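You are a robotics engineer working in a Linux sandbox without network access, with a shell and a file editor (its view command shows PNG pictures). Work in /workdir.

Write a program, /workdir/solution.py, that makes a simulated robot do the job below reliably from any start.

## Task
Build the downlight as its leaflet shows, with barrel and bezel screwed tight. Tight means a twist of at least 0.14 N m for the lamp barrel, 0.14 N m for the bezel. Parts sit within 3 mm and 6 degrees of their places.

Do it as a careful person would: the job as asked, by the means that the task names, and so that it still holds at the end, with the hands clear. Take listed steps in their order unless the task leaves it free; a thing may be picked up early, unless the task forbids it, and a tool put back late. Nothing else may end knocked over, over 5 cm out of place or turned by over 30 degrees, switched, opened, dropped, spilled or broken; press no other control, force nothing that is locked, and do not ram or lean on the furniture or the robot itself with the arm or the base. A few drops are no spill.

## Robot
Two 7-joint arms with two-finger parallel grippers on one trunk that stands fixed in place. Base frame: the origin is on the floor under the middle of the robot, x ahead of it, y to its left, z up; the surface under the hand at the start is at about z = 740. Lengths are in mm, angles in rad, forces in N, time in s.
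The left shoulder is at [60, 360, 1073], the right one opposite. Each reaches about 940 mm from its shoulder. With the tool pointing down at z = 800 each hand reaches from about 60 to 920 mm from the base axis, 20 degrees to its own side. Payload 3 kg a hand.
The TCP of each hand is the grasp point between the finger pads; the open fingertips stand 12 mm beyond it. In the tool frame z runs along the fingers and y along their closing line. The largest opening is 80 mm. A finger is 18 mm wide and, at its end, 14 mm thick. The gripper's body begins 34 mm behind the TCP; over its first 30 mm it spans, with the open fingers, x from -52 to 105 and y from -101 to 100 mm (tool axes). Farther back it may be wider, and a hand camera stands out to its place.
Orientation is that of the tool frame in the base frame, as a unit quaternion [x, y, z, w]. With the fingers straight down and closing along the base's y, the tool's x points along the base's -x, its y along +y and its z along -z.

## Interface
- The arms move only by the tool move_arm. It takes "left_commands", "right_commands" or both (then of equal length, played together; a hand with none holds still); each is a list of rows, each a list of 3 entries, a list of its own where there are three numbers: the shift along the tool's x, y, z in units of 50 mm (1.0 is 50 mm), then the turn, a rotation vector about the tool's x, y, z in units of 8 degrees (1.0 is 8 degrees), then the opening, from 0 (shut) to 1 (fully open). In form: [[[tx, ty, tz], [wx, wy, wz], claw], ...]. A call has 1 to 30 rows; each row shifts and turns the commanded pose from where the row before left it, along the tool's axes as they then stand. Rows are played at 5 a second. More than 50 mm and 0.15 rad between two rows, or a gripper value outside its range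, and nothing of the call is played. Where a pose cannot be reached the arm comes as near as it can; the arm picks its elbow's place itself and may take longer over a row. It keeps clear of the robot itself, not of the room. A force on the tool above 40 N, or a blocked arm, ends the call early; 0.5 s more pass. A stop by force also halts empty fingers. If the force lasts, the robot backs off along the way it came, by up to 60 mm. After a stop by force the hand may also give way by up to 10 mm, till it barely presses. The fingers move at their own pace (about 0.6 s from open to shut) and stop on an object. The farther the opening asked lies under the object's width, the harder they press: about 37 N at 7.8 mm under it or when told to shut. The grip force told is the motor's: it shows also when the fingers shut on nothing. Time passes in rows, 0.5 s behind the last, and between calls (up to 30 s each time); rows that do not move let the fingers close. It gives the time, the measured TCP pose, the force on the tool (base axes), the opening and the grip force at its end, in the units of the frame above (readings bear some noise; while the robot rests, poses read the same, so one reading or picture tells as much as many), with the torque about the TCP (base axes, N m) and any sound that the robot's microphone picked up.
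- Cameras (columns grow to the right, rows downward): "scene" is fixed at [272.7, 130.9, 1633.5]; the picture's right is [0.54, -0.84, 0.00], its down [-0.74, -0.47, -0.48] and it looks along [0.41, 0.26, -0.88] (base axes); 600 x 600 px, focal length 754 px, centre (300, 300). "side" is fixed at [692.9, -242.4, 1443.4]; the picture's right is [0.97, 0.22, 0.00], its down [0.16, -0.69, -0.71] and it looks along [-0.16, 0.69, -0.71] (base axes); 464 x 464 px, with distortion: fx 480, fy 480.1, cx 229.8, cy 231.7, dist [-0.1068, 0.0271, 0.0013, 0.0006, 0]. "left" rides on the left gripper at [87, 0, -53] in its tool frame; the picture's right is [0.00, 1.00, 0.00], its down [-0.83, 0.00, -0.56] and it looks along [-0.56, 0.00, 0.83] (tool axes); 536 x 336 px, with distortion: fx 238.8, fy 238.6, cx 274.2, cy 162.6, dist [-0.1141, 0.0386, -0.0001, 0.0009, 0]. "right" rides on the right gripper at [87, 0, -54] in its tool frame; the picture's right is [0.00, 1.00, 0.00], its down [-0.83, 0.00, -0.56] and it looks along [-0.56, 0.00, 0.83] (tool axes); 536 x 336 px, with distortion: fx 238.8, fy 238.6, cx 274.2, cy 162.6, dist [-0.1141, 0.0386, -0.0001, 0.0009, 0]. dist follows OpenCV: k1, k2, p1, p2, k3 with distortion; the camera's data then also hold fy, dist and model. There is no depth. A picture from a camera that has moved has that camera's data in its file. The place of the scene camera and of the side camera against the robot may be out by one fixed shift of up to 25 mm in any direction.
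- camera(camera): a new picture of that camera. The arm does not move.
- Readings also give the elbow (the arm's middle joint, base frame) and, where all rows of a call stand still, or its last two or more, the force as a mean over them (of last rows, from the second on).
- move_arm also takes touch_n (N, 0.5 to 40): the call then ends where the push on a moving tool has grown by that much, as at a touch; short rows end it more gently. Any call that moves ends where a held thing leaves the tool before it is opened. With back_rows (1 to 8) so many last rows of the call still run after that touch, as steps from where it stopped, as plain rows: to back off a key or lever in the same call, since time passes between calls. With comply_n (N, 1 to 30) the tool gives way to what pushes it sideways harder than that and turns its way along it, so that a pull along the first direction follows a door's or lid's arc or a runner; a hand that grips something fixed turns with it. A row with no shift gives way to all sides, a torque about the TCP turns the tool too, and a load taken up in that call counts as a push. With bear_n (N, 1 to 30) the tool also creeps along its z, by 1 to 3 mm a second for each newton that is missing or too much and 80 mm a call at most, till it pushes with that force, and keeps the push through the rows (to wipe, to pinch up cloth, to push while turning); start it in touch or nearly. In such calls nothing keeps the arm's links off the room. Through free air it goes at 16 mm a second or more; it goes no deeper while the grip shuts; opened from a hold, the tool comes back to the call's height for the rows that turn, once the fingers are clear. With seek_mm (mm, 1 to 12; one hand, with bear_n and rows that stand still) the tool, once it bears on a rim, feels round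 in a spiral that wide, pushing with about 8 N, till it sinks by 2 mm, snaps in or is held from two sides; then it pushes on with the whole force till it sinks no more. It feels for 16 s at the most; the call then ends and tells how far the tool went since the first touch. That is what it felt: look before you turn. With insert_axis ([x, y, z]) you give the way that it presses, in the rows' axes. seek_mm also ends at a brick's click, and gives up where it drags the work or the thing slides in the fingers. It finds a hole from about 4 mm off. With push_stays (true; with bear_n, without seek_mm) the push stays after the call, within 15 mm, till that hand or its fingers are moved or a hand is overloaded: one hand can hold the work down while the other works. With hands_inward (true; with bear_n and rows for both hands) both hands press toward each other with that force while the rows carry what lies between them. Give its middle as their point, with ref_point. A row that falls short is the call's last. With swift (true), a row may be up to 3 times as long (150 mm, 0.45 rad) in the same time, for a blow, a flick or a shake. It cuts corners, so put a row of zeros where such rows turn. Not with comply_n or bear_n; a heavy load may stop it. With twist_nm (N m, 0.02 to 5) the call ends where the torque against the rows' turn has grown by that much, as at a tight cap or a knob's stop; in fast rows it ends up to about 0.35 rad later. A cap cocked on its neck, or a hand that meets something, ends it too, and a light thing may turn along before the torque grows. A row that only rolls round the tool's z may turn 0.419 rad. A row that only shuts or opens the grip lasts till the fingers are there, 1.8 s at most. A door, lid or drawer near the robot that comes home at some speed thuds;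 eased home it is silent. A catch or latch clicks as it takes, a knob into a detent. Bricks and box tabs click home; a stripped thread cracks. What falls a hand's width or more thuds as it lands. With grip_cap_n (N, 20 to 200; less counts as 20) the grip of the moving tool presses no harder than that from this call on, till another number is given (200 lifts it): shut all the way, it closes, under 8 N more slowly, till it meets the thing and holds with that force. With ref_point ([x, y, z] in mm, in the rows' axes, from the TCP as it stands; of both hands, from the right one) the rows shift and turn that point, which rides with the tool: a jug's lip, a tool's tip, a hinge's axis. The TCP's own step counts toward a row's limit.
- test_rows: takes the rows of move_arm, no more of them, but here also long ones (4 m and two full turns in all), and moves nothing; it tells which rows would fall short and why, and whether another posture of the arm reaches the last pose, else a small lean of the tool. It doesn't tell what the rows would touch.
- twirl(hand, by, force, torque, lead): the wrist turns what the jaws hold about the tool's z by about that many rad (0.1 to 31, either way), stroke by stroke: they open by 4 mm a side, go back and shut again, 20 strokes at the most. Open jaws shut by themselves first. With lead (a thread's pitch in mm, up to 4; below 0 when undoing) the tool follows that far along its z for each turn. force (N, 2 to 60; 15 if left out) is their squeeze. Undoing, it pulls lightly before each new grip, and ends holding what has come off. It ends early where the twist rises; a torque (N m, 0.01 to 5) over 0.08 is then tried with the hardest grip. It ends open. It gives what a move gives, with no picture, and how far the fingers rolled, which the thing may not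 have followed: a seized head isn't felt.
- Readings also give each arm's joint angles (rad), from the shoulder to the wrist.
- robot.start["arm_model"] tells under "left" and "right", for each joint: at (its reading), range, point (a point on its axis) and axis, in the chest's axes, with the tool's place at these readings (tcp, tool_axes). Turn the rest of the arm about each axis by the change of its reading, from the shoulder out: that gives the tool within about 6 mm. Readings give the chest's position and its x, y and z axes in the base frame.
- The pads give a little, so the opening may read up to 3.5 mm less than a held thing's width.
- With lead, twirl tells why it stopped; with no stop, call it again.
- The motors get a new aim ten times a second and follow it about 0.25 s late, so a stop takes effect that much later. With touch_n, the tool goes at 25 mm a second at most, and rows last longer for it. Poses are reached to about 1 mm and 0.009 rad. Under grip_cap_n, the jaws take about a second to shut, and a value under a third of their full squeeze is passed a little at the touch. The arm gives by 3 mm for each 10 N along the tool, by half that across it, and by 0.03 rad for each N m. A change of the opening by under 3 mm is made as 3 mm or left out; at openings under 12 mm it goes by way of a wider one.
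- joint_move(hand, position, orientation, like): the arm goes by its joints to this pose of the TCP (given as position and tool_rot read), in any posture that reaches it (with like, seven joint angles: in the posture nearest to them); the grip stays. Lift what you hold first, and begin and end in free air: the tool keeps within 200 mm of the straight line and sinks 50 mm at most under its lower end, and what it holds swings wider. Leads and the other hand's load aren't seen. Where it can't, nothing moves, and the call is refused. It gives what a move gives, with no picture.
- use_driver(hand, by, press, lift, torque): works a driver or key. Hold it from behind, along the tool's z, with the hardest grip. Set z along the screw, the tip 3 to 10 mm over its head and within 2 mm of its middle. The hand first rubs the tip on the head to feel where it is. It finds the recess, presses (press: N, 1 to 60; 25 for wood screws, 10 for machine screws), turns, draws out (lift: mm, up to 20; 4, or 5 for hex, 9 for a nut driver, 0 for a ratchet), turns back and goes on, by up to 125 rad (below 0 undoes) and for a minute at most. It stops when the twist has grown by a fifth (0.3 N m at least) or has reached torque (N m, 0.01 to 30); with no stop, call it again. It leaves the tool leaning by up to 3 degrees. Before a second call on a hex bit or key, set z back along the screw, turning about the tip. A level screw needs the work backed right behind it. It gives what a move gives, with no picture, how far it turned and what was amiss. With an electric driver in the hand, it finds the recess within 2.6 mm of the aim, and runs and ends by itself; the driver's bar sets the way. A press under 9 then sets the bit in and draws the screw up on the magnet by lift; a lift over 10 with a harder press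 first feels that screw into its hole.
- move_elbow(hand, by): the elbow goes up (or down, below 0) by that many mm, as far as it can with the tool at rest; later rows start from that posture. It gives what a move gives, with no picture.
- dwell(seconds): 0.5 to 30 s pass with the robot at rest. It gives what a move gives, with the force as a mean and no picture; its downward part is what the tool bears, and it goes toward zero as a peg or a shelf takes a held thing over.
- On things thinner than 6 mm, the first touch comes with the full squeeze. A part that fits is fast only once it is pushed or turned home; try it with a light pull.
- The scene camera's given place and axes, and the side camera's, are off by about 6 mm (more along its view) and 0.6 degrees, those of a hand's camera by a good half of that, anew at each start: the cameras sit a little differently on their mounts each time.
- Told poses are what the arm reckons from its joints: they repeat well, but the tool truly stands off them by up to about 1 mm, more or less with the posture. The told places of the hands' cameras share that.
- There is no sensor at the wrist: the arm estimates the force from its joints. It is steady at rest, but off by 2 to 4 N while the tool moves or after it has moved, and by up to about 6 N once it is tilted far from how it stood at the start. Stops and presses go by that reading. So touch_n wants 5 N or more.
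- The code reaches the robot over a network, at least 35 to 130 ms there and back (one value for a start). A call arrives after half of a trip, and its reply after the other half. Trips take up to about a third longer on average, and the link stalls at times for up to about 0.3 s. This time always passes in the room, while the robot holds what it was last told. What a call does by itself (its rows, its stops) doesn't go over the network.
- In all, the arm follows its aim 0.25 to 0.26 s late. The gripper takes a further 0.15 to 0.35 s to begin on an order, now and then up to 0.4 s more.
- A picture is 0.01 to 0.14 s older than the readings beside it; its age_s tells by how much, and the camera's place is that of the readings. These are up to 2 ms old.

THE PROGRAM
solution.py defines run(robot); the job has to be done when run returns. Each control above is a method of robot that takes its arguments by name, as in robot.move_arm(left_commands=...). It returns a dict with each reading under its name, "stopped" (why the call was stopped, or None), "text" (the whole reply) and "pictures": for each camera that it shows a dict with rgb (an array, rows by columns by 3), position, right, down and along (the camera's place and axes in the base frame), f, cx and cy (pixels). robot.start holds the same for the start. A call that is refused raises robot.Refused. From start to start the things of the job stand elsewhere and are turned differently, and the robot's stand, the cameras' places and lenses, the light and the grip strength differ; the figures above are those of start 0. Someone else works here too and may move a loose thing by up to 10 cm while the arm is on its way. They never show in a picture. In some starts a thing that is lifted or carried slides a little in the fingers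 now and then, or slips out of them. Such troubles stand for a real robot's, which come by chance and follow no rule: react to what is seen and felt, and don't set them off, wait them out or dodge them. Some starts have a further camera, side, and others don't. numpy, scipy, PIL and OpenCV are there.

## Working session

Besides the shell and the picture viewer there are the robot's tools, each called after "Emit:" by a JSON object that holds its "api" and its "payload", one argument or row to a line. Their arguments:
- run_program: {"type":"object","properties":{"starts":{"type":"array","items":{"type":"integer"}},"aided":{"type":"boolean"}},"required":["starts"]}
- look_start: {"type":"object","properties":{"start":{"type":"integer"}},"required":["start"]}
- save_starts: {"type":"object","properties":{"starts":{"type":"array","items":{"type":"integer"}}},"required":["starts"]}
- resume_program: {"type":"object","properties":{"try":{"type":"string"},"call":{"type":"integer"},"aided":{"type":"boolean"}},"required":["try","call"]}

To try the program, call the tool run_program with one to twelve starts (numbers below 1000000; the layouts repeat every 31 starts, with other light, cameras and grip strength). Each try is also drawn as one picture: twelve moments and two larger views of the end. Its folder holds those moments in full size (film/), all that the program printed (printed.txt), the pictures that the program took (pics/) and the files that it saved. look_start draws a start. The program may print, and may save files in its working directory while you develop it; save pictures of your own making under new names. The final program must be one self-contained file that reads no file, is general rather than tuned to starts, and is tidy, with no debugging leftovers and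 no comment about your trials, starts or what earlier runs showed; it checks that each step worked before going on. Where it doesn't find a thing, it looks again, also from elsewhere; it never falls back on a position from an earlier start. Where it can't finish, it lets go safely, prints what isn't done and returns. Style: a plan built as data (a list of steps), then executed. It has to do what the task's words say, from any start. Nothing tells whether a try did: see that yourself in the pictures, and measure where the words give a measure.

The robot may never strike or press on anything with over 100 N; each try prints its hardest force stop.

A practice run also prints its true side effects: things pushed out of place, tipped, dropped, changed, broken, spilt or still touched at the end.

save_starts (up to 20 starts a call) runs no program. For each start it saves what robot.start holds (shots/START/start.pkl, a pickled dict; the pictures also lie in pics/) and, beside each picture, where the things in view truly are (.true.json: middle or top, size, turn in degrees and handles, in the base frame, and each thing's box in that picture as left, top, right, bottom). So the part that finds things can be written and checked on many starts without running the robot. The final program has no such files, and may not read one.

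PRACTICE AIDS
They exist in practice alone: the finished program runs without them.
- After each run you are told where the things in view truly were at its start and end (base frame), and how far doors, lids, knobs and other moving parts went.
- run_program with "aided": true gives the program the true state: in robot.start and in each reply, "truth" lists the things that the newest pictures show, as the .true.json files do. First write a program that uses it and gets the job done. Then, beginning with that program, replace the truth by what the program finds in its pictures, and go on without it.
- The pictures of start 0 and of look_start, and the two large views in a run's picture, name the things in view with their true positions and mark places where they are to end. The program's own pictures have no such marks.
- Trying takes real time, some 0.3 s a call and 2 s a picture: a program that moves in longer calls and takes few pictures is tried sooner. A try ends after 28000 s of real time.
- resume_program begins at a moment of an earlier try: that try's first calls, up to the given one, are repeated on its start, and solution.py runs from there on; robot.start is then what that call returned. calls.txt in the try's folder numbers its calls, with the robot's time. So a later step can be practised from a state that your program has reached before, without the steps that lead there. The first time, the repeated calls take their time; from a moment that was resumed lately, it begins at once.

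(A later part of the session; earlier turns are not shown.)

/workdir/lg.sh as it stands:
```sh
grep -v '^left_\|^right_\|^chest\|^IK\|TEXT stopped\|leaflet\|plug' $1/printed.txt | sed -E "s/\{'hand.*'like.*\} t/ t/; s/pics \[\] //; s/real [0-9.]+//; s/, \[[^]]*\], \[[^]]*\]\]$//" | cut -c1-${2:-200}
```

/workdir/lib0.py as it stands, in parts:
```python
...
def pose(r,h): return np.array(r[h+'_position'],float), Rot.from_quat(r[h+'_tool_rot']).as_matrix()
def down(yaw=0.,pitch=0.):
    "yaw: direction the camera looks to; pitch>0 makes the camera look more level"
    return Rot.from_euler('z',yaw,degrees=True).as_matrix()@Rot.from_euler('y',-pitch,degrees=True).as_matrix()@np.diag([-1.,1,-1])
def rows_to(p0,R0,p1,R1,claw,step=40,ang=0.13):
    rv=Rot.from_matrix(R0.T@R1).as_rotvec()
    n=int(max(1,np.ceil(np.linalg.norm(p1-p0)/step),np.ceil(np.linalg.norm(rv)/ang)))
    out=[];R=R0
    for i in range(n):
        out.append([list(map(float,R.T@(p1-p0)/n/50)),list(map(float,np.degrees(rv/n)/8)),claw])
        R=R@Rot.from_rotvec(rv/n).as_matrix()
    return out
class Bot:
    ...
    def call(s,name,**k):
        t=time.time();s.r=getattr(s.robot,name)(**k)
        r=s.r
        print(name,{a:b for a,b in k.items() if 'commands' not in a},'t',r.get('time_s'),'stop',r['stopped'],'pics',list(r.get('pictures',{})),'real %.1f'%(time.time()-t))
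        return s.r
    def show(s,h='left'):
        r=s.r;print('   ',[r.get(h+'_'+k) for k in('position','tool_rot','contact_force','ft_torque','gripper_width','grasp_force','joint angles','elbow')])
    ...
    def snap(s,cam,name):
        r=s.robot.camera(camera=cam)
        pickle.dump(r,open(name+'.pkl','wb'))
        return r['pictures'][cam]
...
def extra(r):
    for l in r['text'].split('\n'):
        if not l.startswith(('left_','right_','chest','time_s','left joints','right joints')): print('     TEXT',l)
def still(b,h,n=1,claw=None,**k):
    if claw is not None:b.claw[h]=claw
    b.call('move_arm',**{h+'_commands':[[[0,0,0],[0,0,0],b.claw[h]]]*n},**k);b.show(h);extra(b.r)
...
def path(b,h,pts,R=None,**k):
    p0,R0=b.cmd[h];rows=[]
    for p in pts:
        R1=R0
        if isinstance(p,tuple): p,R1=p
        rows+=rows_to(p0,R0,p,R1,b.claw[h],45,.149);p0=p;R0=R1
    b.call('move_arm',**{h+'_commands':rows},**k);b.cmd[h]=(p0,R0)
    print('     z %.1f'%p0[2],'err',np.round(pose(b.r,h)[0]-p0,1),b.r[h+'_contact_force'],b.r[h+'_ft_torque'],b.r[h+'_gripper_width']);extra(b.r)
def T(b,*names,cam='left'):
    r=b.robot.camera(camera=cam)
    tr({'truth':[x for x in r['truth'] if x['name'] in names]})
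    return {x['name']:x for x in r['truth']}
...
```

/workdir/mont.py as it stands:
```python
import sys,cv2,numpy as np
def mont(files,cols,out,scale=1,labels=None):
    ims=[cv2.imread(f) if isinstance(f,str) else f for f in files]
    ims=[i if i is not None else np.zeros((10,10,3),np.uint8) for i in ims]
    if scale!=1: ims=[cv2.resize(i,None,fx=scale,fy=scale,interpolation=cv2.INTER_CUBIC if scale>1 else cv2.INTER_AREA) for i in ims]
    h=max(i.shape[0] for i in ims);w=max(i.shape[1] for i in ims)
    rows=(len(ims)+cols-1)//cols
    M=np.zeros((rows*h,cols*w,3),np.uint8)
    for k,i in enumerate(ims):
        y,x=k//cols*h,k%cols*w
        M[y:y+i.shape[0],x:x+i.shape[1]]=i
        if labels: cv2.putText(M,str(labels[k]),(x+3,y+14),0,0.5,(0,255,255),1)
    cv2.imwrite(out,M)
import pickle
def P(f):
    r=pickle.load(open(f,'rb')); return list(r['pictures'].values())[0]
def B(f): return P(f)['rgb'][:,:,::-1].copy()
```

Emit:
{"api": "run_program", "payload": {
  "starts": [2],
  "aided": true
}}

```text
start 2: the program ran to its end; ended at 58 s after 54 calls; force stops 0; side effects: dl barrel is still touched; picture: runs/011_start2/film.png
truly, at the start (base frame, mm): heat sink middle [634.0, 307.0, 763.0], turned -150.0 degrees; led module middle [641.0, 227.0, 744.0], turned 75.0 degrees; spring clip middle [778.0, 339.0, 754.0], turned -57.0 degrees; spring clip middle [737.0, 404.0, 754.0], turned 123.0 degrees; reflector middle [607.0, 58.0, 750.0], turned 119.0 degrees; frosted lens middle [735.0, 175.0, 746.0], turned -84.0 degrees; lamp barrel middle [492.0, 272.0, 757.0], turned 101.0 degrees; bezel middle [708.0, 77.0, 750.0], turned 153.0 degrees; red plug middle [540.0, -22.0, 746.0], turned 90.0 degrees; green plug middle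 [592.0, -22.0, 746.0], turned 90.0 degrees; blue plug middle [488.0, -22.0, 746.0], turned 90.0 degrees; yellow plug middle [644.0, -22.0, 746.0], turned 90.0 degrees
truly, at the end (base frame, mm): heat sink middle [635.0, 307.0, 763.0], turned -150.0 degrees; led module middle [635.0, 306.0, 784.0], turned 29.0 degrees; spring clip middle [778.0, 339.0, 754.0], turned -57.0 degrees; spring clip middle [737.0, 404.0, 754.0], turned 123.0 degrees; reflector middle [607.0, 58.0, 750.0], turned 119.0 degrees; frosted lens middle [735.0, 175.0, 746.0], turned -84.0 degrees; lamp barrel middle [635.0, 307.0, 794.0], turned 100.0 degrees; bezel middle [708.0, 77.0, 750.0], turned 153.0 degrees; clip holder middle [757.0, 372.0, 748.0], turned -57.0 degrees; downlight leaflet middle [960.0, 279.0, 873.0], turned -89.0 degrees; yellow plug middle [644.0, -22.0, 746.0], turned 90.0 degrees; green plug middle [592.0, -22.0, 746.0], turned 90.0 degrees; red plug middle [540.0, -22.0, 746.0], turned 90.0 degrees; blue plug middle [488.0, -22.0, 746.0], turned 90.0 degrees
 0.403  0.49  -0.3    2.108  0.258  0.577 -1.129]
joint_move {'hand': 'left', 'position': [635.43, 305.43, 829.4], 'orientation': [0.4999999999999999, 0.8660254037844386, 0.0, 0.0], 'like': [0.4025357490917513, 0.4904379647939413, -0.3, 2.10760190154159, 0.25781293252973914, 0.5774213258123471, -1.1285185748404858]} t 41.1 stop None pics [] real 1.6
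    [[635.7, 305.8, 828.7], [0.501, 0.866, -0.001, 0.0], [-0.5, 0.0, 0.1], [0.02, -0.03, -0.11], 47.7, 25.2, [0.401, 0.492, -0.3, 2.107, 0.262, 0.578, -1.136], [270.9, 296.9, 1314.0]]
move_arm {} t 42.3 stop None pics [] real 1.2
    want [635.4 305.4 815.4] err [ 0.2 -0.2  0. ] [-0.1   0.06 -0.1 ]
     T heat sink [635.0, 307.0, 763.0] -150.0 0 [740.0, 786.0]
     T led module [635.0, 306.0, 784.0] 29.0 0 [780.0, 788.0]
     T lamp barrel [634.0, 307.0, 809.0] 100.0 0 [792.0, 826.0]
move_arm {} t 43.8 stop None pics [] real 0.9
     z 813.9 err [0.1 0.1 0.1] [-0.1, 0.2, 0.3] [0.04, 0.04, -0.11] 47.7
move_arm {} t 45.0 stop None pics [] real 0.9
     z 812.4 err [ 0.2 -0.  -0.1] [0.6, -0.6, 0.7] [0.08, 0.06, -0.04] 47.7
move_arm {} t 46.3 stop None pics [] real 0.8
     z 810.9 err [ 0.3 -0.1 -0.1] [-0.5, -0.6, 0.3] [-0.03, -0.05, -0.06] 47.7
move_arm {} t 47.5 stop None pics [] real 1.2
     z 809.4 err [ 0.2 -0.2  0. ] [-0.1, -0.1, 0.0] [0.04, 0.02, -0.06] 47.7
move_arm {} t 48.8 stop None pics [] real 1.5
     z 807.9 err [ 0.1 -0.1 -0.1] [-0.7, -0.2, 0.4] [0.2, -0.14, -0.12] 47.7
move_arm {} t 50.0 stop None pics [] real 1.2
     z 806.4 err [ 0.1 -0.1  0.2] [-0.5, 0.3, 0.8] [0.13, -0.08, -0.13] 47.7
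move_arm {} t 51.2 stop None pics [] real 1.3
     z 804.9 err [-0.  -0.2  0.1] [-0.3, 0.4, -0.1] [0.16, -0.06, -0.07] 47.7
move_arm {} t 52.4 stop None pics [] real 1.2
     z 803.4 err [ 0.1 -0.1 -0.1] [-0.3, 0.5, -0.1] [0.05, 0.11, -0.08] 47.7
move_arm {} t 53.6 stop None pics [] real 1.4
     z 801.9 err [-0.  -0.1  0.3] [0.0, 1.4, -0.1] [-0.12, -0.02, 0.01] 47.7
move_arm {} t 54.9 stop None pics [] real 1.8
     z 800.4 err [-0.  -0.2 -0.5] [1.0, 1.4, -2.4] [-0.13, 0.06, -0.06] 47.7
move_arm {} t 56.1 stop None pics [] real 1.2
     z 798.9 err [ 0.2 -0.3  0.8] [0.8, 1.1, 1.0] [-0.07, 0.06, 0.0] 47.7
move_arm {} t 57.4 stop None pics [] real 1.2
     z 797.4 err [ 0.3 -0.3  2.3] [-0.5, 1.4, 4.1] [-0.07, 0.08, 0.01] 47.7
     T heat sink [635.0, 307.0, 763.0] -150.0 0 [740.0, 786.0]
     T led module [635.0, 306.0, 784.0] 29.0 0 [780.0, 788.0]
     T lamp barrel [635.0, 307.0, 794.0] 100.0 0 [777.0, 811.0]
```

```bash
cd /workdir; bash lg.sh runs/011_start2 | grep -v "^move_arm.*stop None"; python -c "
from mont import *
mont([B('runs/011_start2/%s.pkl'%n) for n in ['l0','l1','l2','l3','l4','b0','b1','b2','b3']],3,'pics/m1.png',1.2)"
```

```text
    want [ 450 -330 1100] err [-0.2 -0.7  0.2] [ 0.23 -0.11  0.  ]
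joint_move  t 5.4 stop None 
    [[642.1, 225.7, 819.5], [0.13, 0.992, 0.0, 0.0], [-1.0, -0.1, 0.7], [0.12, -0.22, -0.05], 79.9, 0.0
    want [642.  225.7 779.4] err [-0.1  0.1  0.2] [0.   0.   0.07]
    want [642.  225.7 752.9] err [-0.1 -0.   0.4] [-0.01 -0.11  0.07]
    [[642.0, 225.8, 752.8], [0.13, 0.992, 0.0, 0.0], [1.4, 0.6, -0.4], [-0.07, 0.12, -0.01], 32.9, 25.1
     T led module [641.0, 226.0, 744.0] 75.0 0 [740.0, 748.0]
    want [642.  225.7 819.4] err [ 0.5  0.5 -0.5] [0.   0.   0.07]
joint_move  t 14.3 stop None 
    [[635.5, 305.0, 819.0], [0.496, 0.868, -0.001, 0.0], [-0.2, -0.8, -0.5], [0.08, -0.1, -0.01], 32.9, 25.4
    want [635.4 305.4 803.4] err [-0.1 -0.1  0.4] [-0.26  0.02 -0.  ]
     T heat sink [634.0, 307.0, 763.0] -150.0 0 [740.0, 786.0]
     T led module [634.0, 307.0, 795.0] 30.0 0 [791.0, 799.0]
     z 801.9 err [-0.1  0.1  0.2] [0.3, 0.3, 0.0] [0.05, -0.1, -0.07] 32.9
     z 800.4 err [-0.1 -0.1  0.2] [0.2, 1.1, -0.2] [-0.07, -0.08, -0.06] 32.9
     z 798.9 err [-0.1 -0.1  0.4] [0.0, 0.5, -0.6] [0.0, 0.05, -0.11] 32.9
     z 797.4 err [ 0.1 -0.1  0.2] [-0.2, 0.1, -0.1] [0.05, -0.06, -0.1] 32.9
     z 795.9 err [-0.  -0.2  0.5] [-0.5, 0.3, -0.1] [0.04, -0.08, 0.02] 32.9
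     z 794.4 err [-0.1 -0.3  0.2] [-0.1, 1.0, 0.2] [-0.1, -0.09, -0.02] 32.9
     z 792.9 err [ 0.1 -0.4  0.3] [0.5, 0.7, 0.0] [-0.06, 0.06, -0.02] 32.9
     z 791.4 err [ 0.2 -0.5  1.3] [-0.3, 1.0, 2.1] [-0.03, 0.01, 0.03] 32.9
     z 789.9 err [-0.  -0.5  2.8] [-1.0, 1.1, 4.7] [-0.01, 0.02, 0.03] 32.9
     T heat sink [635.0, 307.0, 763.0] -150.0 0 [740.0, 786.0]
     T led module [635.0, 306.0, 784.0] 30.0 0 [780.0, 788.0]
    [[635.2, 305.0, 792.7], [0.5, 0.866, -0.001, 0.0], [0.2, 0.8, -0.5], [-0.01, 0.02, 0.02], 47.7, 0.0
     err [ 0.2  0.9 -1.9]
    [[635.6, 306.3, 837.5], [0.5, 0.866, -0.001, 0.002], [-0.2, 0.8, -0.4], [-0.03, -0.13, -0.05], 47.7, 0.1
     T heat sink [635.0, 307.0, 763.0] -150.0 0 [740.0, 786.0]
     T led module [635.0, 306.0, 784.0] 29.0 0 [780.0, 788.0]
joint_move  t 32.0 stop None 
    [[492.7, 271.0, 829.5], [0.499, 0.866, -0.001, 0.001], [0.9, -0.2, -1.1], [0.0, 0.11, -0.08], 47.7, 0.1
    want [493.2 270.7 799.4] err [ 0.   0.2 -0.2] [-0.1   0.06  0.1 ]
    want [493.2 270.7 763.4] err [-0.2  0.2  0.1] [-0.1   0.06  0.1 ]
    [[493.0, 270.7, 763.2], [0.499, 0.866, -0.001, 0.0], [0.5, -0.5, 0.6], [-0.04, 0.16, -0.07], 47.7, 25.2
     T lamp barrel [492.0, 272.0, 757.0] 101.0 0 [740.0, 774.0]
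    want [493.2 270.7 839.4] err [-0.1  0.1  0. ] [-0.14  0.21  0.1 ]
joint_move  t 41.1 stop None 
    [[635.7, 305.8, 828.7], [0.501, 0.866, -0.001, 0.0], [-0.5, 0.0, 0.1], [0.02, -0.03, -0.11], 47.7, 25.2
    want [635.4 305.4 815.4] err [ 0.2 -0.2  0. ] [-0.1   0.06 -0.1 ]
     T heat sink [635.0, 307.0, 763.0] -150.0 0 [740.0, 786.0]
     T led module [635.0, 306.0, 784.0] 29.0 0 [780.0, 788.0]
     T lamp barrel [634.0, 307.0, 809.0] 100.0 0 [792.0, 826.0]
     z 813.9 err [0.1 0.1 0.1] [-0.1, 0.2, 0.3] [0.04, 0.04, -0.11] 47.7
     z 812.4 err [ 0.2 -0.  -0.1] [0.6, -0.6, 0.7] [0.08, 0.06, -0.04] 47.7
     z 810.9 err [ 0.3 -0.1 -0.1] [-0.5, -0.6, 0.3] [-0.03, -0.05, -0.06] 47.7
     z 809.4 err [ 0.2 -0.2  0. ] [-0.1, -0.1, 0.0] [0.04, 0.02, -0.06] 47.7
     z 807.9 err [ 0.1 -0.1 -0.1] [-0.7, -0.2, 0.4] [0.2, -0.14, -0.12] 47.7
     z 806.4 err [ 0.1 -0.1  0.2] [-0.5, 0.3, 0.8] [0.13, -0.08, -0.13] 47.7
     z 804.9 err [-0.  -0.2  0.1] [-0.3, 0.4, -0.1] [0.16, -0.06, -0.07] 47.7
     z 803.4 err [ 0.1 -0.1 -0.1] [-0.3, 0.5, -0.1] [0.05, 0.11, -0.08] 47.7
     z 801.9 err [-0.  -0.1  0.3] [0.0, 1.4, -0.1] [-0.12, -0.02, 0.01] 47.7
     z 800.4 err [-0.  -0.2 -0.5] [1.0, 1.4, -2.4] [-0.13, 0.06, -0.06] 47.7
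     z 798.9 err [ 0.2 -0.3  0.8] [0.8, 1.1, 1.0] [-0.07, 0.06, 0.0] 47.7
     z 797.4 err [ 0.3 -0.3  2.3] [-0.5, 1.4, 4.1] [-0.07, 0.08, 0.01] 47.7
     T heat sink [635.0, 307.0, 763.0] -150.0 0 [740.0, 786.0]
     T led module [635.0, 306.0, 784.0] 29.0 0 [780.0, 788.0]
     T lamp barrel [635.0, 307.0, 794.0] 100.0 0 [777.0, 811.0]
```

View /workdir/pics/m1.png

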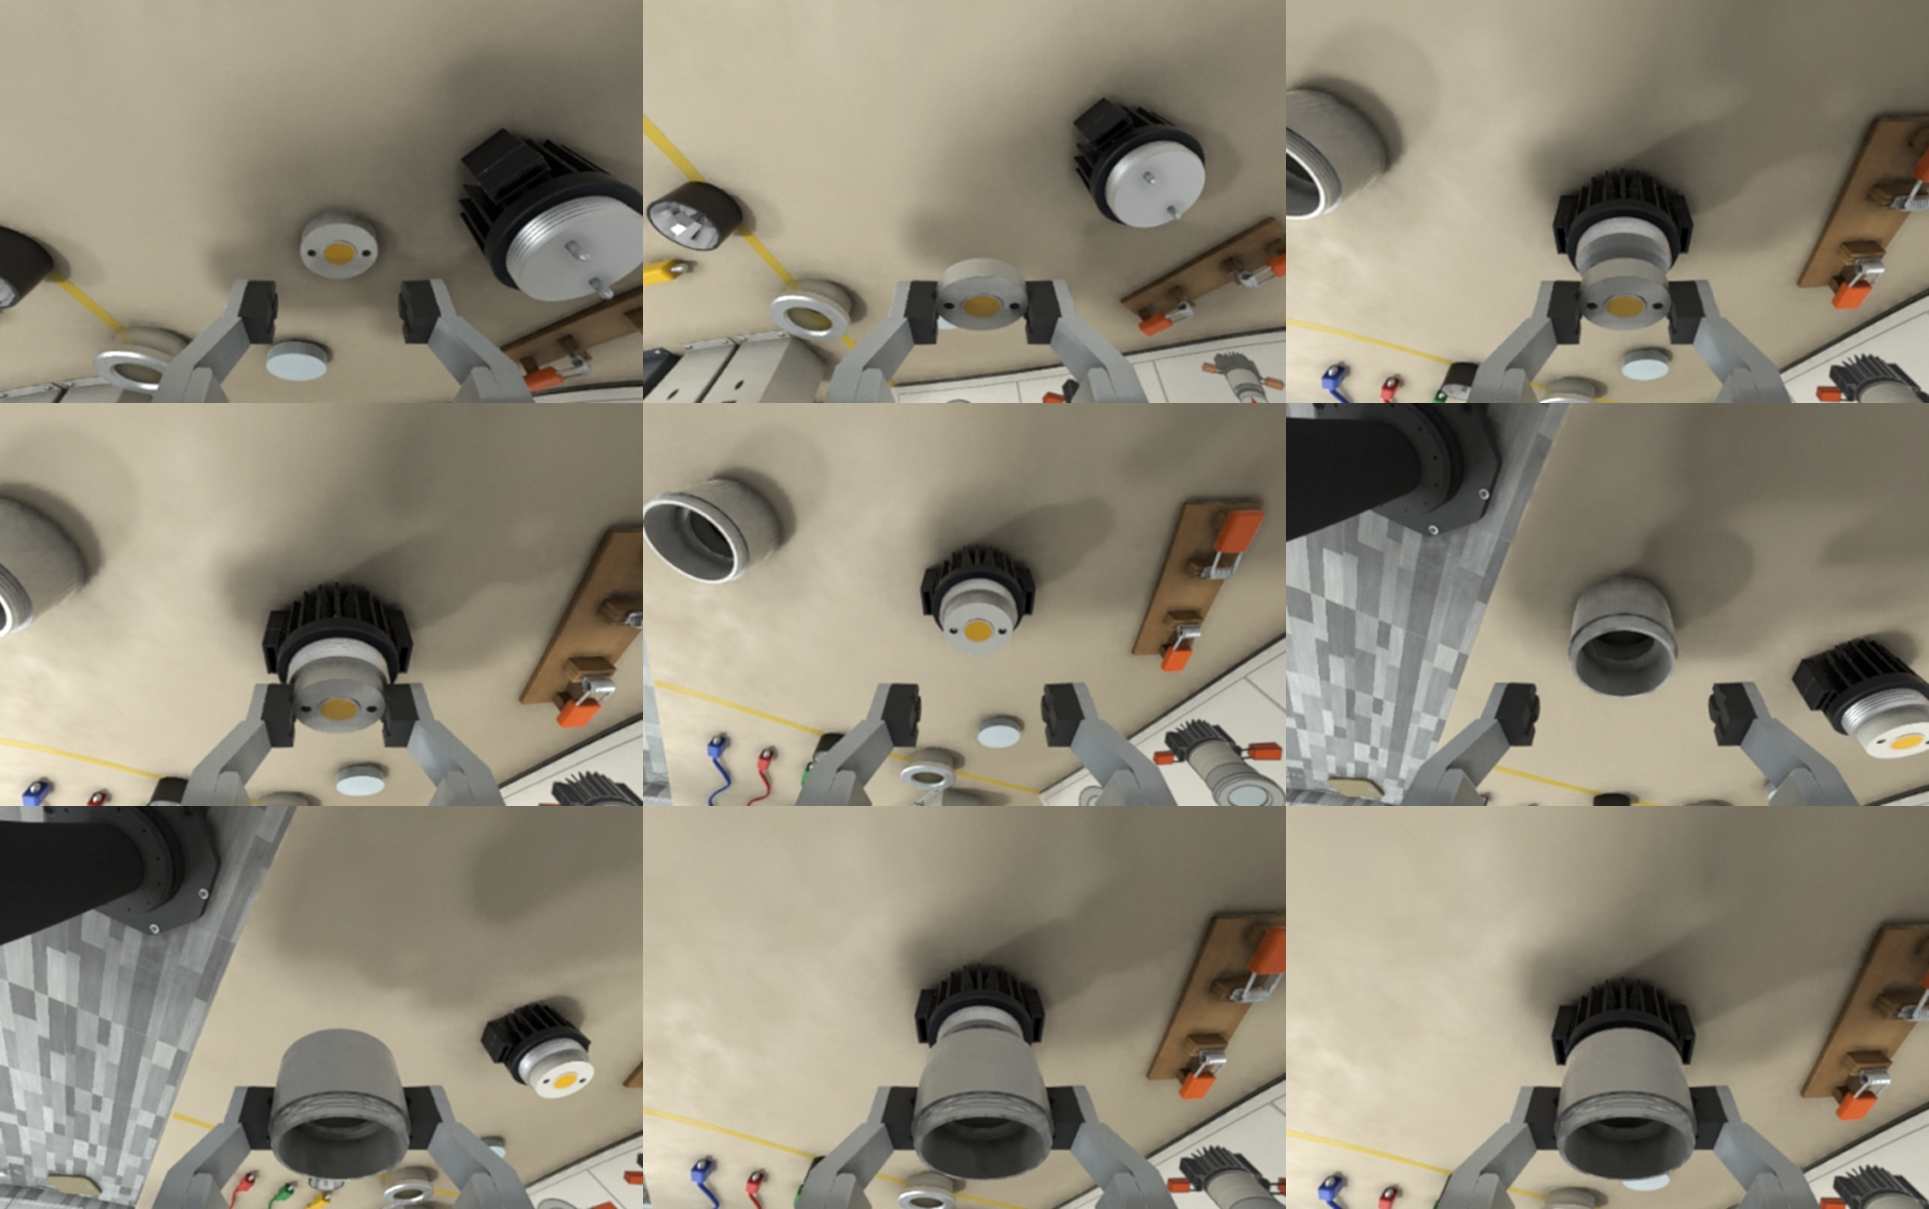

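```bash
cd /workdir; tail -5 runs/011_start2/calls.txt; cat > solution.py <<'E'
import sys; sys.path.insert(0,'/workdir')
from lib0 import *
def run(robot):
    b=Bot(robot);L='left';b.v=False
    b.claw[L]=0
    for i in range(3):
        b.call('move_arm',left_commands=[[[0,0,0],[0,0,1.5],0]]*4+[[[0,0,0],[0,0,0],0]]*2,bear_n=5);b.show(L);extra(b.r)
        T(b,'heat sink','lamp barrel')
    for i in range(6):
        b.call('twirl',hand=L,by=6.28,force=20,lead=1.5,torque=0.3);b.show(L);extra(b.r)
        T(b,'heat sink','lamp barrel')
    b.snap(L,'a')
E
```

```text
50 54.9 s move_arm
51 56.1 s move_arm
52 57.4 s move_arm
53 57.5 s camera
54 57.6 s camera
```

Emit:
{"api": "resume_program", "payload": {
  "try": "011_start2",
  "call": 52,
  "aided": true
}}

```text
start 2: the program ran to its end; ended at 121 s after 19 calls; force stops 0; side effects: dl barrel is still touched; picture: runs/012_start2/film.png
truly, at the start (base frame, mm): heat sink middle [634.0, 307.0, 763.0], turned -150.0 degrees; led module middle [641.0, 227.0, 744.0], turned 75.0 degrees; spring clip middle [778.0, 339.0, 754.0], turned -57.0 degrees; spring clip middle [737.0, 404.0, 754.0], turned 123.0 degrees; reflector middle [607.0, 58.0, 750.0], turned 119.0 degrees; frosted lens middle [735.0, 175.0, 746.0], turned -84.0 degrees; lamp barrel middle [492.0, 272.0, 757.0], turned 101.0 degrees; bezel middle [708.0, 77.0, 750.0], turned 153.0 degrees; red plug middle [540.0, -22.0, 746.0], turned 90.0 degrees; green plug middle [592.0, -22.0, 746.0], turned 90.0 degrees; blue plug middle [488.0, -22.0, 746.0], turned 90.0 degrees; yellow plug middle [644.0, -22.0, 746.0], turned 90.0 degrees
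truly, at the end (base frame, mm): heat sink middle [635.0, 298.0, 770.0], turned 69.0 degrees; led module middle [634.0, 298.0, 791.0], turned -111.0 degrees; spring clip middle [778.0, 339.0, 754.0], turned -57.0 degrees; spring clip middle [737.0, 404.0, 754.0], turned 123.0 degrees; reflector middle [607.0, 58.0, 750.0], turned 119.0 degrees; frosted lens middle [735.0, 175.0, 746.0], turned -84.0 degrees; lamp barrel middle [634.0, 298.0, 800.0], turned 130.0 degrees; bezel middle [708.0, 77.0, 750.0], turned 153.0 degrees; clip holder middle [757.0, 372.0, 748.0], turned -57.0 degrees; downlight leaflet middle [960.0, 279.0, 873.0], turned -89.0 degrees; yellow plug middle [644.0, -22.0, 746.0], turned 90.0 degrees; green plug middle [592.0, -22.0, 746.0], turned 90.0 degrees; red plug middle [540.0, -22.0, 746.0], turned 90.0 degrees; blue plug middle [488.0, -22.0, 746.0], turned 90.0 degrees
93.0] 144.0 0 [776.0, 810.0]
twirl {'hand': 'left', 'by': 6.28, 'force': 20, 'lead': 1.5, 'torque': 0.3} t 114.6 stop the arm was blocked (forearm on something outside); the commanded pose is now the measured one pics [] real 3.8
    [[635.5, 302.2, 802.1], [0.983, -0.186, 0.004, -0.004], [0.5, 0.3, -1.4], [-0.05, 0.1, 0.06], 47.7, 24.9, [-0.475, 0.627, 0.553, 2.077, -0.599, 0.586, -3.012], [295.0, 431.9, 1288.1]]
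     TEXT the left forearm leant on something, up to 41 N
     TEXT hardest press of base, trunk or arm so far: 39 N
     TEXT stops so far: 3
     TEXT stopped: the arm was blocked (forearm on something outside); the commanded pose is now the measured one
     TEXT fingers rolled: 0.017
     TEXT strokes: 1
     T heat sink [633.0, 304.0, 766.0] 78.0 1 [742.0, 790.0]
     T lamp barrel [632.0, 304.0, 795.0] 139.0 1 [778.0, 813.0]
twirl {'hand': 'left', 'by': 6.28, 'force': 20, 'lead': 1.5, 'torque': 0.3} t 117.8 stop the arm was blocked (forearm on something outside); the commanded pose is now the measured one pics [] real 3.6
    [[636.2, 299.1, 804.2], [0.975, -0.221, 0.008, -0.006], [0.3, -0.1, -1.8], [0.03, 0.09, -0.13], 47.7, 25.1, [-0.48, 0.627, 0.564, 2.075, -0.618, 0.588, -3.065], [294.9, 433.1, 1288.2]]
     TEXT the left forearm leant on something, up to 43 N
     TEXT hardest press of base, trunk or arm so far: 41 N
     TEXT stops so far: 4
     TEXT stopped: the arm was blocked (forearm on something outside); the commanded pose is now the measured one
     TEXT fingers rolled: 0.017
     TEXT strokes: 1
     T heat sink [634.0, 301.0, 768.0] 74.0 1 [744.0, 792.0]
     T lamp barrel [633.0, 301.0, 797.0] 135.0 1 [780.0, 815.0]
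twirl {'hand': 'left', 'by': 6.28, 'force': 20, 'lead': 1.5, 'torque': 0.3} t 120.9 stop the arm was blocked (forearm on something outside); the commanded pose is now the measured one pics [] real 3.9
    [[636.9, 296.0, 806.6], [0.965, -0.26, 0.011, -0.01], [0.4, -0.3, -2.1], [0.01, 0.04, 0.01], 47.7, 24.8, [-0.485, 0.627, 0.576, 2.077, -0.639, 0.59, -3.126], [293.9, 433.1, 1288.0]]
     TEXT the left forearm leant on something, up to 45 N
     TEXT hardest press of base, trunk or arm so far: 44 N
     TEXT stops so far: 5
     TEXT stopped: the arm was blocked (forearm on something outside); the commanded pose is now the measured one
     TEXT fingers rolled: 0.035
     TEXT strokes: 1
     T heat sink [635.0, 298.0, 770.0] 69.0 2 [746.0, 795.0]
     T lamp barrel [634.0, 298.0, 800.0] 130.0 2 [782.0, 818.0]
```

```bash
cd /workdir; cut -c1-330 runs/012_start2/printed.txt
```

```text
move_arm {'bear_n': 5} t 59.2 stop None pics [] real 3.1
    [[635.3, 305.3, 799.5], [0.809, 0.588, 0.0, -0.001], [0.4, 1.2, 3.0], [0.02, 0.03, -0.05], 47.7, 25.0, [0.195, 0.538, -0.094, 2.101, 0.096, 0.508, -1.855], [289.0, 323.0, 1301.9]]
     T heat sink [635.0, 307.0, 763.0] -152.0 0 [740.0, 787.0]
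     T lamp barrel [635.0, 307.0, 793.0] 53.0 0 [776.0, 810.0]
move_arm {'bear_n': 5} t 61.2 stop None pics [] real 3.1
    [[635.2, 304.6, 799.5], [0.978, 0.208, 0.001, -0.001], [-0.4, -1.3, 5.0], [0.04, 0.03, -0.04], 47.7, 25.3, [0.007, 0.538, 0.084, 2.103, -0.094, 0.504, -2.562], [292.1, 352.1, 1302.1]]
     T heat sink [636.0, 305.0, 763.0] -157.0 0 [740.0, 787.0]
     T lamp barrel [636.0, 305.0, 793.0] 5.0 0 [776.0, 810.0]
move_arm {'bear_n': 5} t 63.2 stop None pics [] real 3.0
    [[635.3, 305.7, 799.2], [0.978, -0.21, 0.002, -0.001], [-0.3, 1.3, 5.0], [-0.09, 0.07, 0.03], 47.7, 24.9, [-0.183, 0.555, 0.264, 2.098, -0.284, 0.517, -3.276], [294.0, 382.1, 1298.8]]
     T heat sink [636.0, 305.0, 763.0] -158.0 0 [740.0, 786.0]
     T lamp barrel [636.0, 305.0, 793.0] -44.0 0 [776.0, 810.0]
twirl {'hand': 'left', 'by': 6.28, 'force': 20, 'lead': 1.5, 'torque': 0.3} t 91.7 stop None pics [] real 25.7
    [[634.5, 305.8, 799.7], [0.978, -0.21, 0.001, -0.001], [-0.1, 0.5, 0.1], [0.04, 0.0, -0.03], 71.8, 0.1, [-0.456, 0.621, 0.529, 2.079, -0.565, 0.581, -3.089], [294.9, 428.9, 1289.1]]
     TEXT fingers rolled: 6.283
     TEXT strokes: 3
     T heat sink [637.0, 305.0, 763.0] -118.0 0 [740.0, 786.0]
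     T lamp barrel [637.0, 305.0, 793.0] -44.0 0 [776.0, 810.0]
twirl {'hand': 'left', 'by': 6.28, 'force': 20, 'lead': 1.5, 'torque': 0.3} t 95.7 stop the arm was blocked (forearm on something outside); the commanded pose is now the measured one pics [] real 4.8
    [[634.5, 305.1, 799.7], [0.971, -0.24, 0.001, -0.001], [0.4, 0.8, -0.1], [-0.04, 0.0, -0.07], 47.7, 18.5, [-0.466, 0.625, 0.539, 2.079, -0.578, 0.585, -3.143], [296.1, 431.0, 1288.0]]
     TEXT the left forearm leant on something, up to 11 N
     TEXT stops so far: 1
     TEXT stopped: the arm was blocked (forearm on something outside); the commanded pose is now the measured one
     TEXT fingers rolled: 0.017
     TEXT strokes: 1
     T heat sink [637.0, 304.0, 763.0] -121.0 0 [740.0, 787.0]
     T lamp barrel [637.0, 304.0, 793.0] -47.0 0 [776.0, 810.0]
twirl {'hand': 'left', 'by': 6.28, 'force': 20, 'lead': 1.5, 'torque': 0.3} t 111.4 stop the arm was blocked (forearm on something outside); the commanded pose is now the measured one pics [] real 18.7
    [[635.0, 305.4, 800.0], [0.99, -0.139, 0.003, 0.0], [1.0, -0.2, -0.2], [-0.01, 0.04, -0.09], 47.7, 19.5, [-0.469, 0.625, 0.541, 2.079, -0.576, 0.581, -2.943], [295.0, 431.9, 1288.1]]
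     TEXT the left forearm leant on something, up to 25 N
     TEXT stops so far: 2
     TEXT stopped: the arm was blocked (forearm on something outside); the commanded pose is now the measured one
     TEXT fingers rolled: 2.723
     TEXT strokes: 2
     T heat sink [632.0, 307.0, 764.0] 83.0 0 [740.0, 787.0]
     T lamp barrel [632.0, 306.0, 793.0] 144.0 0 [776.0, 810.0]
twirl {'hand': 'left', 'by': 6.28, 'force': 20, 'lead': 1.5, 'torque': 0.3} t 114.6 stop the arm was blocked (forearm on something outside); the commanded pose is now the measured one pics [] real 3.8
    [[635.5, 302.2, 802.1], [0.983, -0.186, 0.004, -0.004], [0.5, 0.3, -1.4], [-0.05, 0.1, 0.06], 47.7, 24.9, [-0.475, 0.627, 0.553, 2.077, -0.599, 0.586, -3.012], [295.0, 431.9, 1288.1]]
     TEXT the left forearm leant on something, up to 41 N
     TEXT hardest press of base, trunk or arm so far: 39 N
     TEXT stops so far: 3
     TEXT stopped: the arm was blocked (forearm on something outside); the commanded pose is now the measured one
     TEXT fingers rolled: 0.017
     TEXT strokes: 1
     T heat sink [633.0, 304.0, 766.0] 78.0 1 [742.0, 790.0]
     T lamp barrel [632.0, 304.0, 795.0] 139.0 1 [778.0, 813.0]
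twirl {'hand': 'left', 'by': 6.28, 'force': 20, 'lead': 1.5, 'torque': 0.3} t 117.8 stop the arm was blocked (forearm on something outside); the commanded pose is now the measured one pics [] real 3.6
    [[636.2, 299.1, 804.2], [0.975, -0.221, 0.008, -0.006], [0.3, -0.1, -1.8], [0.03, 0.09, -0.13], 47.7, 25.1, [-0.48, 0.627, 0.564, 2.075, -0.618, 0.588, -3.065], [294.9, 433.1, 1288.2]]
     TEXT the left forearm leant on something, up to 43 N
     TEXT hardest press of base, trunk or arm so far: 41 N
     TEXT stops so far: 4
     TEXT stopped: the arm was blocked (forearm on something outside); the commanded pose is now the measured one
     TEXT fingers rolled: 0.017
     TEXT strokes: 1
     T heat sink [634.0, 301.0, 768.0] 74.0 1 [744.0, 792.0]
     T lamp barrel [633.0, 301.0, 797.0] 135.0 1 [780.0, 815.0]
twirl {'hand': 'left', 'by': 6.28, 'force': 20, 'lead': 1.5, 'torque': 0.3} t 120.9 stop the arm was blocked (forearm on something outside); the commanded pose is now the measured one pics [] real 3.9
    [[636.9, 296.0, 806.6], [0.965, -0.26, 0.011, -0.01], [0.4, -0.3, -2.1], [0.01, 0.04, 0.01], 47.7, 24.8, [-0.485, 0.627, 0.576, 2.077, -0.639, 0.59, -3.126], [293.9, 433.1, 1288.0]]
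     TEXT the left forearm leant on something, up to 45 N
     TEXT hardest press of base, trunk or arm so far: 44 N
     TEXT stops so far: 5
     TEXT stopped: the arm was blocked (forearm on something outside); the commanded pose is now the measured one
     TEXT fingers rolled: 0.035
     TEXT strokes: 1
     T heat sink [635.0, 298.0, 770.0] 69.0 2 [746.0, 795.0]
     T lamp barrel [634.0, 298.0, 800.0] 130.0 2 [782.0, 818.0]
```

```bash
cd /workdir; cat >> lib0.py <<'E'
def yawof(r,h='left'):
    R=pose(r,h)[1]; return np.degrees(np.arctan2(-R[1,0],-R[0,0]))
E
cat > solution.py <<'E'
import sys; sys.path.insert(0,'/workdir')
from lib0 import *
def run(robot):
    b=Bot(robot);L='left';b.v=False
    b.claw[L]=0
    c=np.array([635.43,305.43,0])
    z=799.5
    for i in range(14):
        still(b,L,1,claw=0.75)
        p,R=pose(b.r,L)
        t=T(b,'heat sink','lamp barrel'); 
        c=np.array(t['lamp barrel']['centre'])+[.7,-1.3,0]; c[2]=t['lamp barrel']['foot_top_z'][0]+22.5
        y=yawof(b.r)
        rows=rows_to(p,R,c,down(y),0.75)+[[[0,0,0],[0,0,-(60-y)/6/8],.75]]*6
        b.call('move_arm',left_commands=rows); b.show(L)
        still(b,L,1,claw=0)
        b.call('move_arm',left_commands=[[[0,0,0],[0,0,0],0]]*4+[[[0,0,0],[0,0,1.5],0]]*10,bear_n=12,twist_nm=0.25);b.show(L);extra(b.r)
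        T(b,'heat sink','lamp barrel')
    b.snap(L,'a')
E
```

```text
(no output)
```

Emit:
{"api": "resume_program", "payload": {
  "try": "011_start2",
  "call": 52,
  "aided": true
}}

```text
start 2: the program ran to its end; ended at 194 s after 85 calls; force stops 0; side effects: dl barrel is still touched; picture: runs/013_start2/film.png
truly, at the start (base frame, mm): heat sink middle [634.0, 307.0, 763.0], turned -150.0 degrees; led module middle [641.0, 227.0, 744.0], turned 75.0 degrees; spring clip middle [778.0, 339.0, 754.0], turned -57.0 degrees; spring clip middle [737.0, 404.0, 754.0], turned 123.0 degrees; reflector middle [607.0, 58.0, 750.0], turned 119.0 degrees; frosted lens middle [735.0, 175.0, 746.0], turned -84.0 degrees; lamp barrel middle [492.0, 272.0, 757.0], turned 101.0 degrees; bezel middle [708.0, 77.0, 750.0], turned 153.0 degrees; red plug middle [540.0, -22.0, 746.0], turned 90.0 degrees; green plug middle [592.0, -22.0, 746.0], turned 90.0 degrees; blue plug middle [488.0, -22.0, 746.0], turned 90.0 degrees; yellow plug middle [644.0, -22.0, 746.0], turned 90.0 degrees
truly, at the end (base frame, mm): heat sink middle [656.0, 271.0, 763.0], turned -26.0 degrees; led module middle [656.0, 271.0, 784.0], turned 154.0 degrees; spring clip middle [778.0, 339.0, 754.0], turned -57.0 degrees; spring clip middle [737.0, 404.0, 754.0], turned 123.0 degrees; reflector middle [607.0, 58.0, 750.0], turned 119.0 degrees; frosted lens middle [735.0, 175.0, 746.0], turned -84.0 degrees; lamp barrel middle [656.0, 271.0, 789.0], turned -126.0 degrees; bezel middle [708.0, 77.0, 750.0], turned 153.0 degrees; clip holder middle [757.0, 372.0, 748.0], turned -57.0 degrees; yellow plug middle [644.0, -22.0, 746.0], turned 90.0 degrees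; downlight leaflet middle [960.0, 279.0, 873.0], turned -89.0 degrees; green plug middle [592.0, -22.0, 746.0], turned 90.0 degrees; red plug middle [540.0, -22.0, 746.0], turned 90.0 degrees; blue plug middle [488.0, -22.0, 746.0], turned 90.0 degrees
-0.03, 0.613, 0.164, 2.011, -0.182, 0.534, -0.789], [308.0, 353.9, 1285.0]]
     T heat sink [653.0, 274.0, 763.0] -159.0 0 [740.0, 786.0]
     T lamp barrel [653.0, 274.0, 789.0] 102.0 0 [772.0, 806.0]
move_arm {} t 177.2 stop None pics [] real 1.4
    [[651.7, 274.5, 787.9], [-0.503, 0.864, -0.001, -0.004], [0.6, 0.1, -0.4], [-0.08, 0.0, -0.03], 59.9, 0.1, [0.382, 0.621, -0.232, 2.007, 0.272, 0.548, 1.011], [297.9, 284.9, 1283.1]]
move_arm {} t 179.0 stop None pics [] real 2.0
    [[651.8, 274.0, 788.3], [-0.501, 0.866, -0.001, -0.003], [-0.1, 0.6, -0.2], [0.0, -0.09, -0.02], 48.1, 24.3, [0.382, 0.62, -0.232, 2.007, 0.271, 0.548, 1.009], [298.0, 284.9, 1284.0]]
move_arm {'bear_n': 12, 'twist_nm': 0.25} t 182.8 stop None pics [] real 7.0
    [[654.0, 273.2, 788.3], [0.498, 0.867, 0.0, 0.0], [1.9, -0.6, 10.6], [-0.03, 0.08, -0.01], 48.1, 25.1, [-0.037, 0.616, 0.176, 2.004, -0.199, 0.538, -0.764], [309.0, 355.1, 1284.0]]
     T heat sink [654.0, 273.0, 763.0] 82.0 0 [740.0, 786.0]
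     T lamp barrel [654.0, 273.0, 789.0] -18.0 0 [772.0, 806.0]
move_arm {} t 184.6 stop None pics [] real 1.7
    [[653.8, 273.4, 788.3], [0.498, 0.867, 0.0, -0.001], [1.1, -0.4, -0.4], [0.06, 0.1, -0.07], 59.9, 0.1, [-0.037, 0.616, 0.176, 2.005, -0.199, 0.538, -0.764], [309.0, 355.1, 1284.0]]
     T heat sink [654.0, 273.0, 763.0] 82.0 0 [740.0, 786.0]
     T lamp barrel [654.0, 273.0, 789.0] -18.0 0 [772.0, 806.0]
move_arm {} t 186.8 stop None pics [] real 1.5
    [[652.7, 271.8, 788.5], [-0.499, 0.866, -0.002, -0.003], [-0.9, 0.1, 0.2], [-0.1, -0.09, -0.08], 59.9, 0.1, [0.37, 0.62, -0.216, 2.004, 0.257, 0.546, 1.018], [298.9, 286.1, 1283.1]]
move_arm {} t 188.5 stop None pics [] real 2.1
    [[652.8, 271.8, 788.4], [-0.499, 0.866, -0.001, -0.003], [0.2, 0.0, 0.1], [-0.01, 0.0, -0.11], 47.4, 25.4, [0.37, 0.62, -0.216, 2.004, 0.255, 0.548, 1.019], [298.9, 286.1, 1283.1]]
move_arm {'bear_n': 12, 'twist_nm': 0.25} t 193.6 stop stopped in row 14 (left hand): the torque grew by the amount asked; the commanded pose is now the measured one pics [] real 10.8
    [[655.1, 271.3, 788.1], [0.405, 0.914, 0.0, 0.001], [-0.2, -1.3, -0.1], [0.1, -0.07, -0.15], 47.4, 24.6, [-0.007, 0.616, 0.148, 2.002, -0.166, 0.534, -0.576], [309.0, 349.0, 1284.2]]
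     TEXT stopped in row 14 (left hand): the torque grew by the amount asked; the commanded pose is now the measured one
     T heat sink [656.0, 271.0, 763.0] -26.0 0 [740.0, 787.0]
     T lamp barrel [656.0, 271.0, 789.0] -126.0 0 [772.0, 806.0]
```

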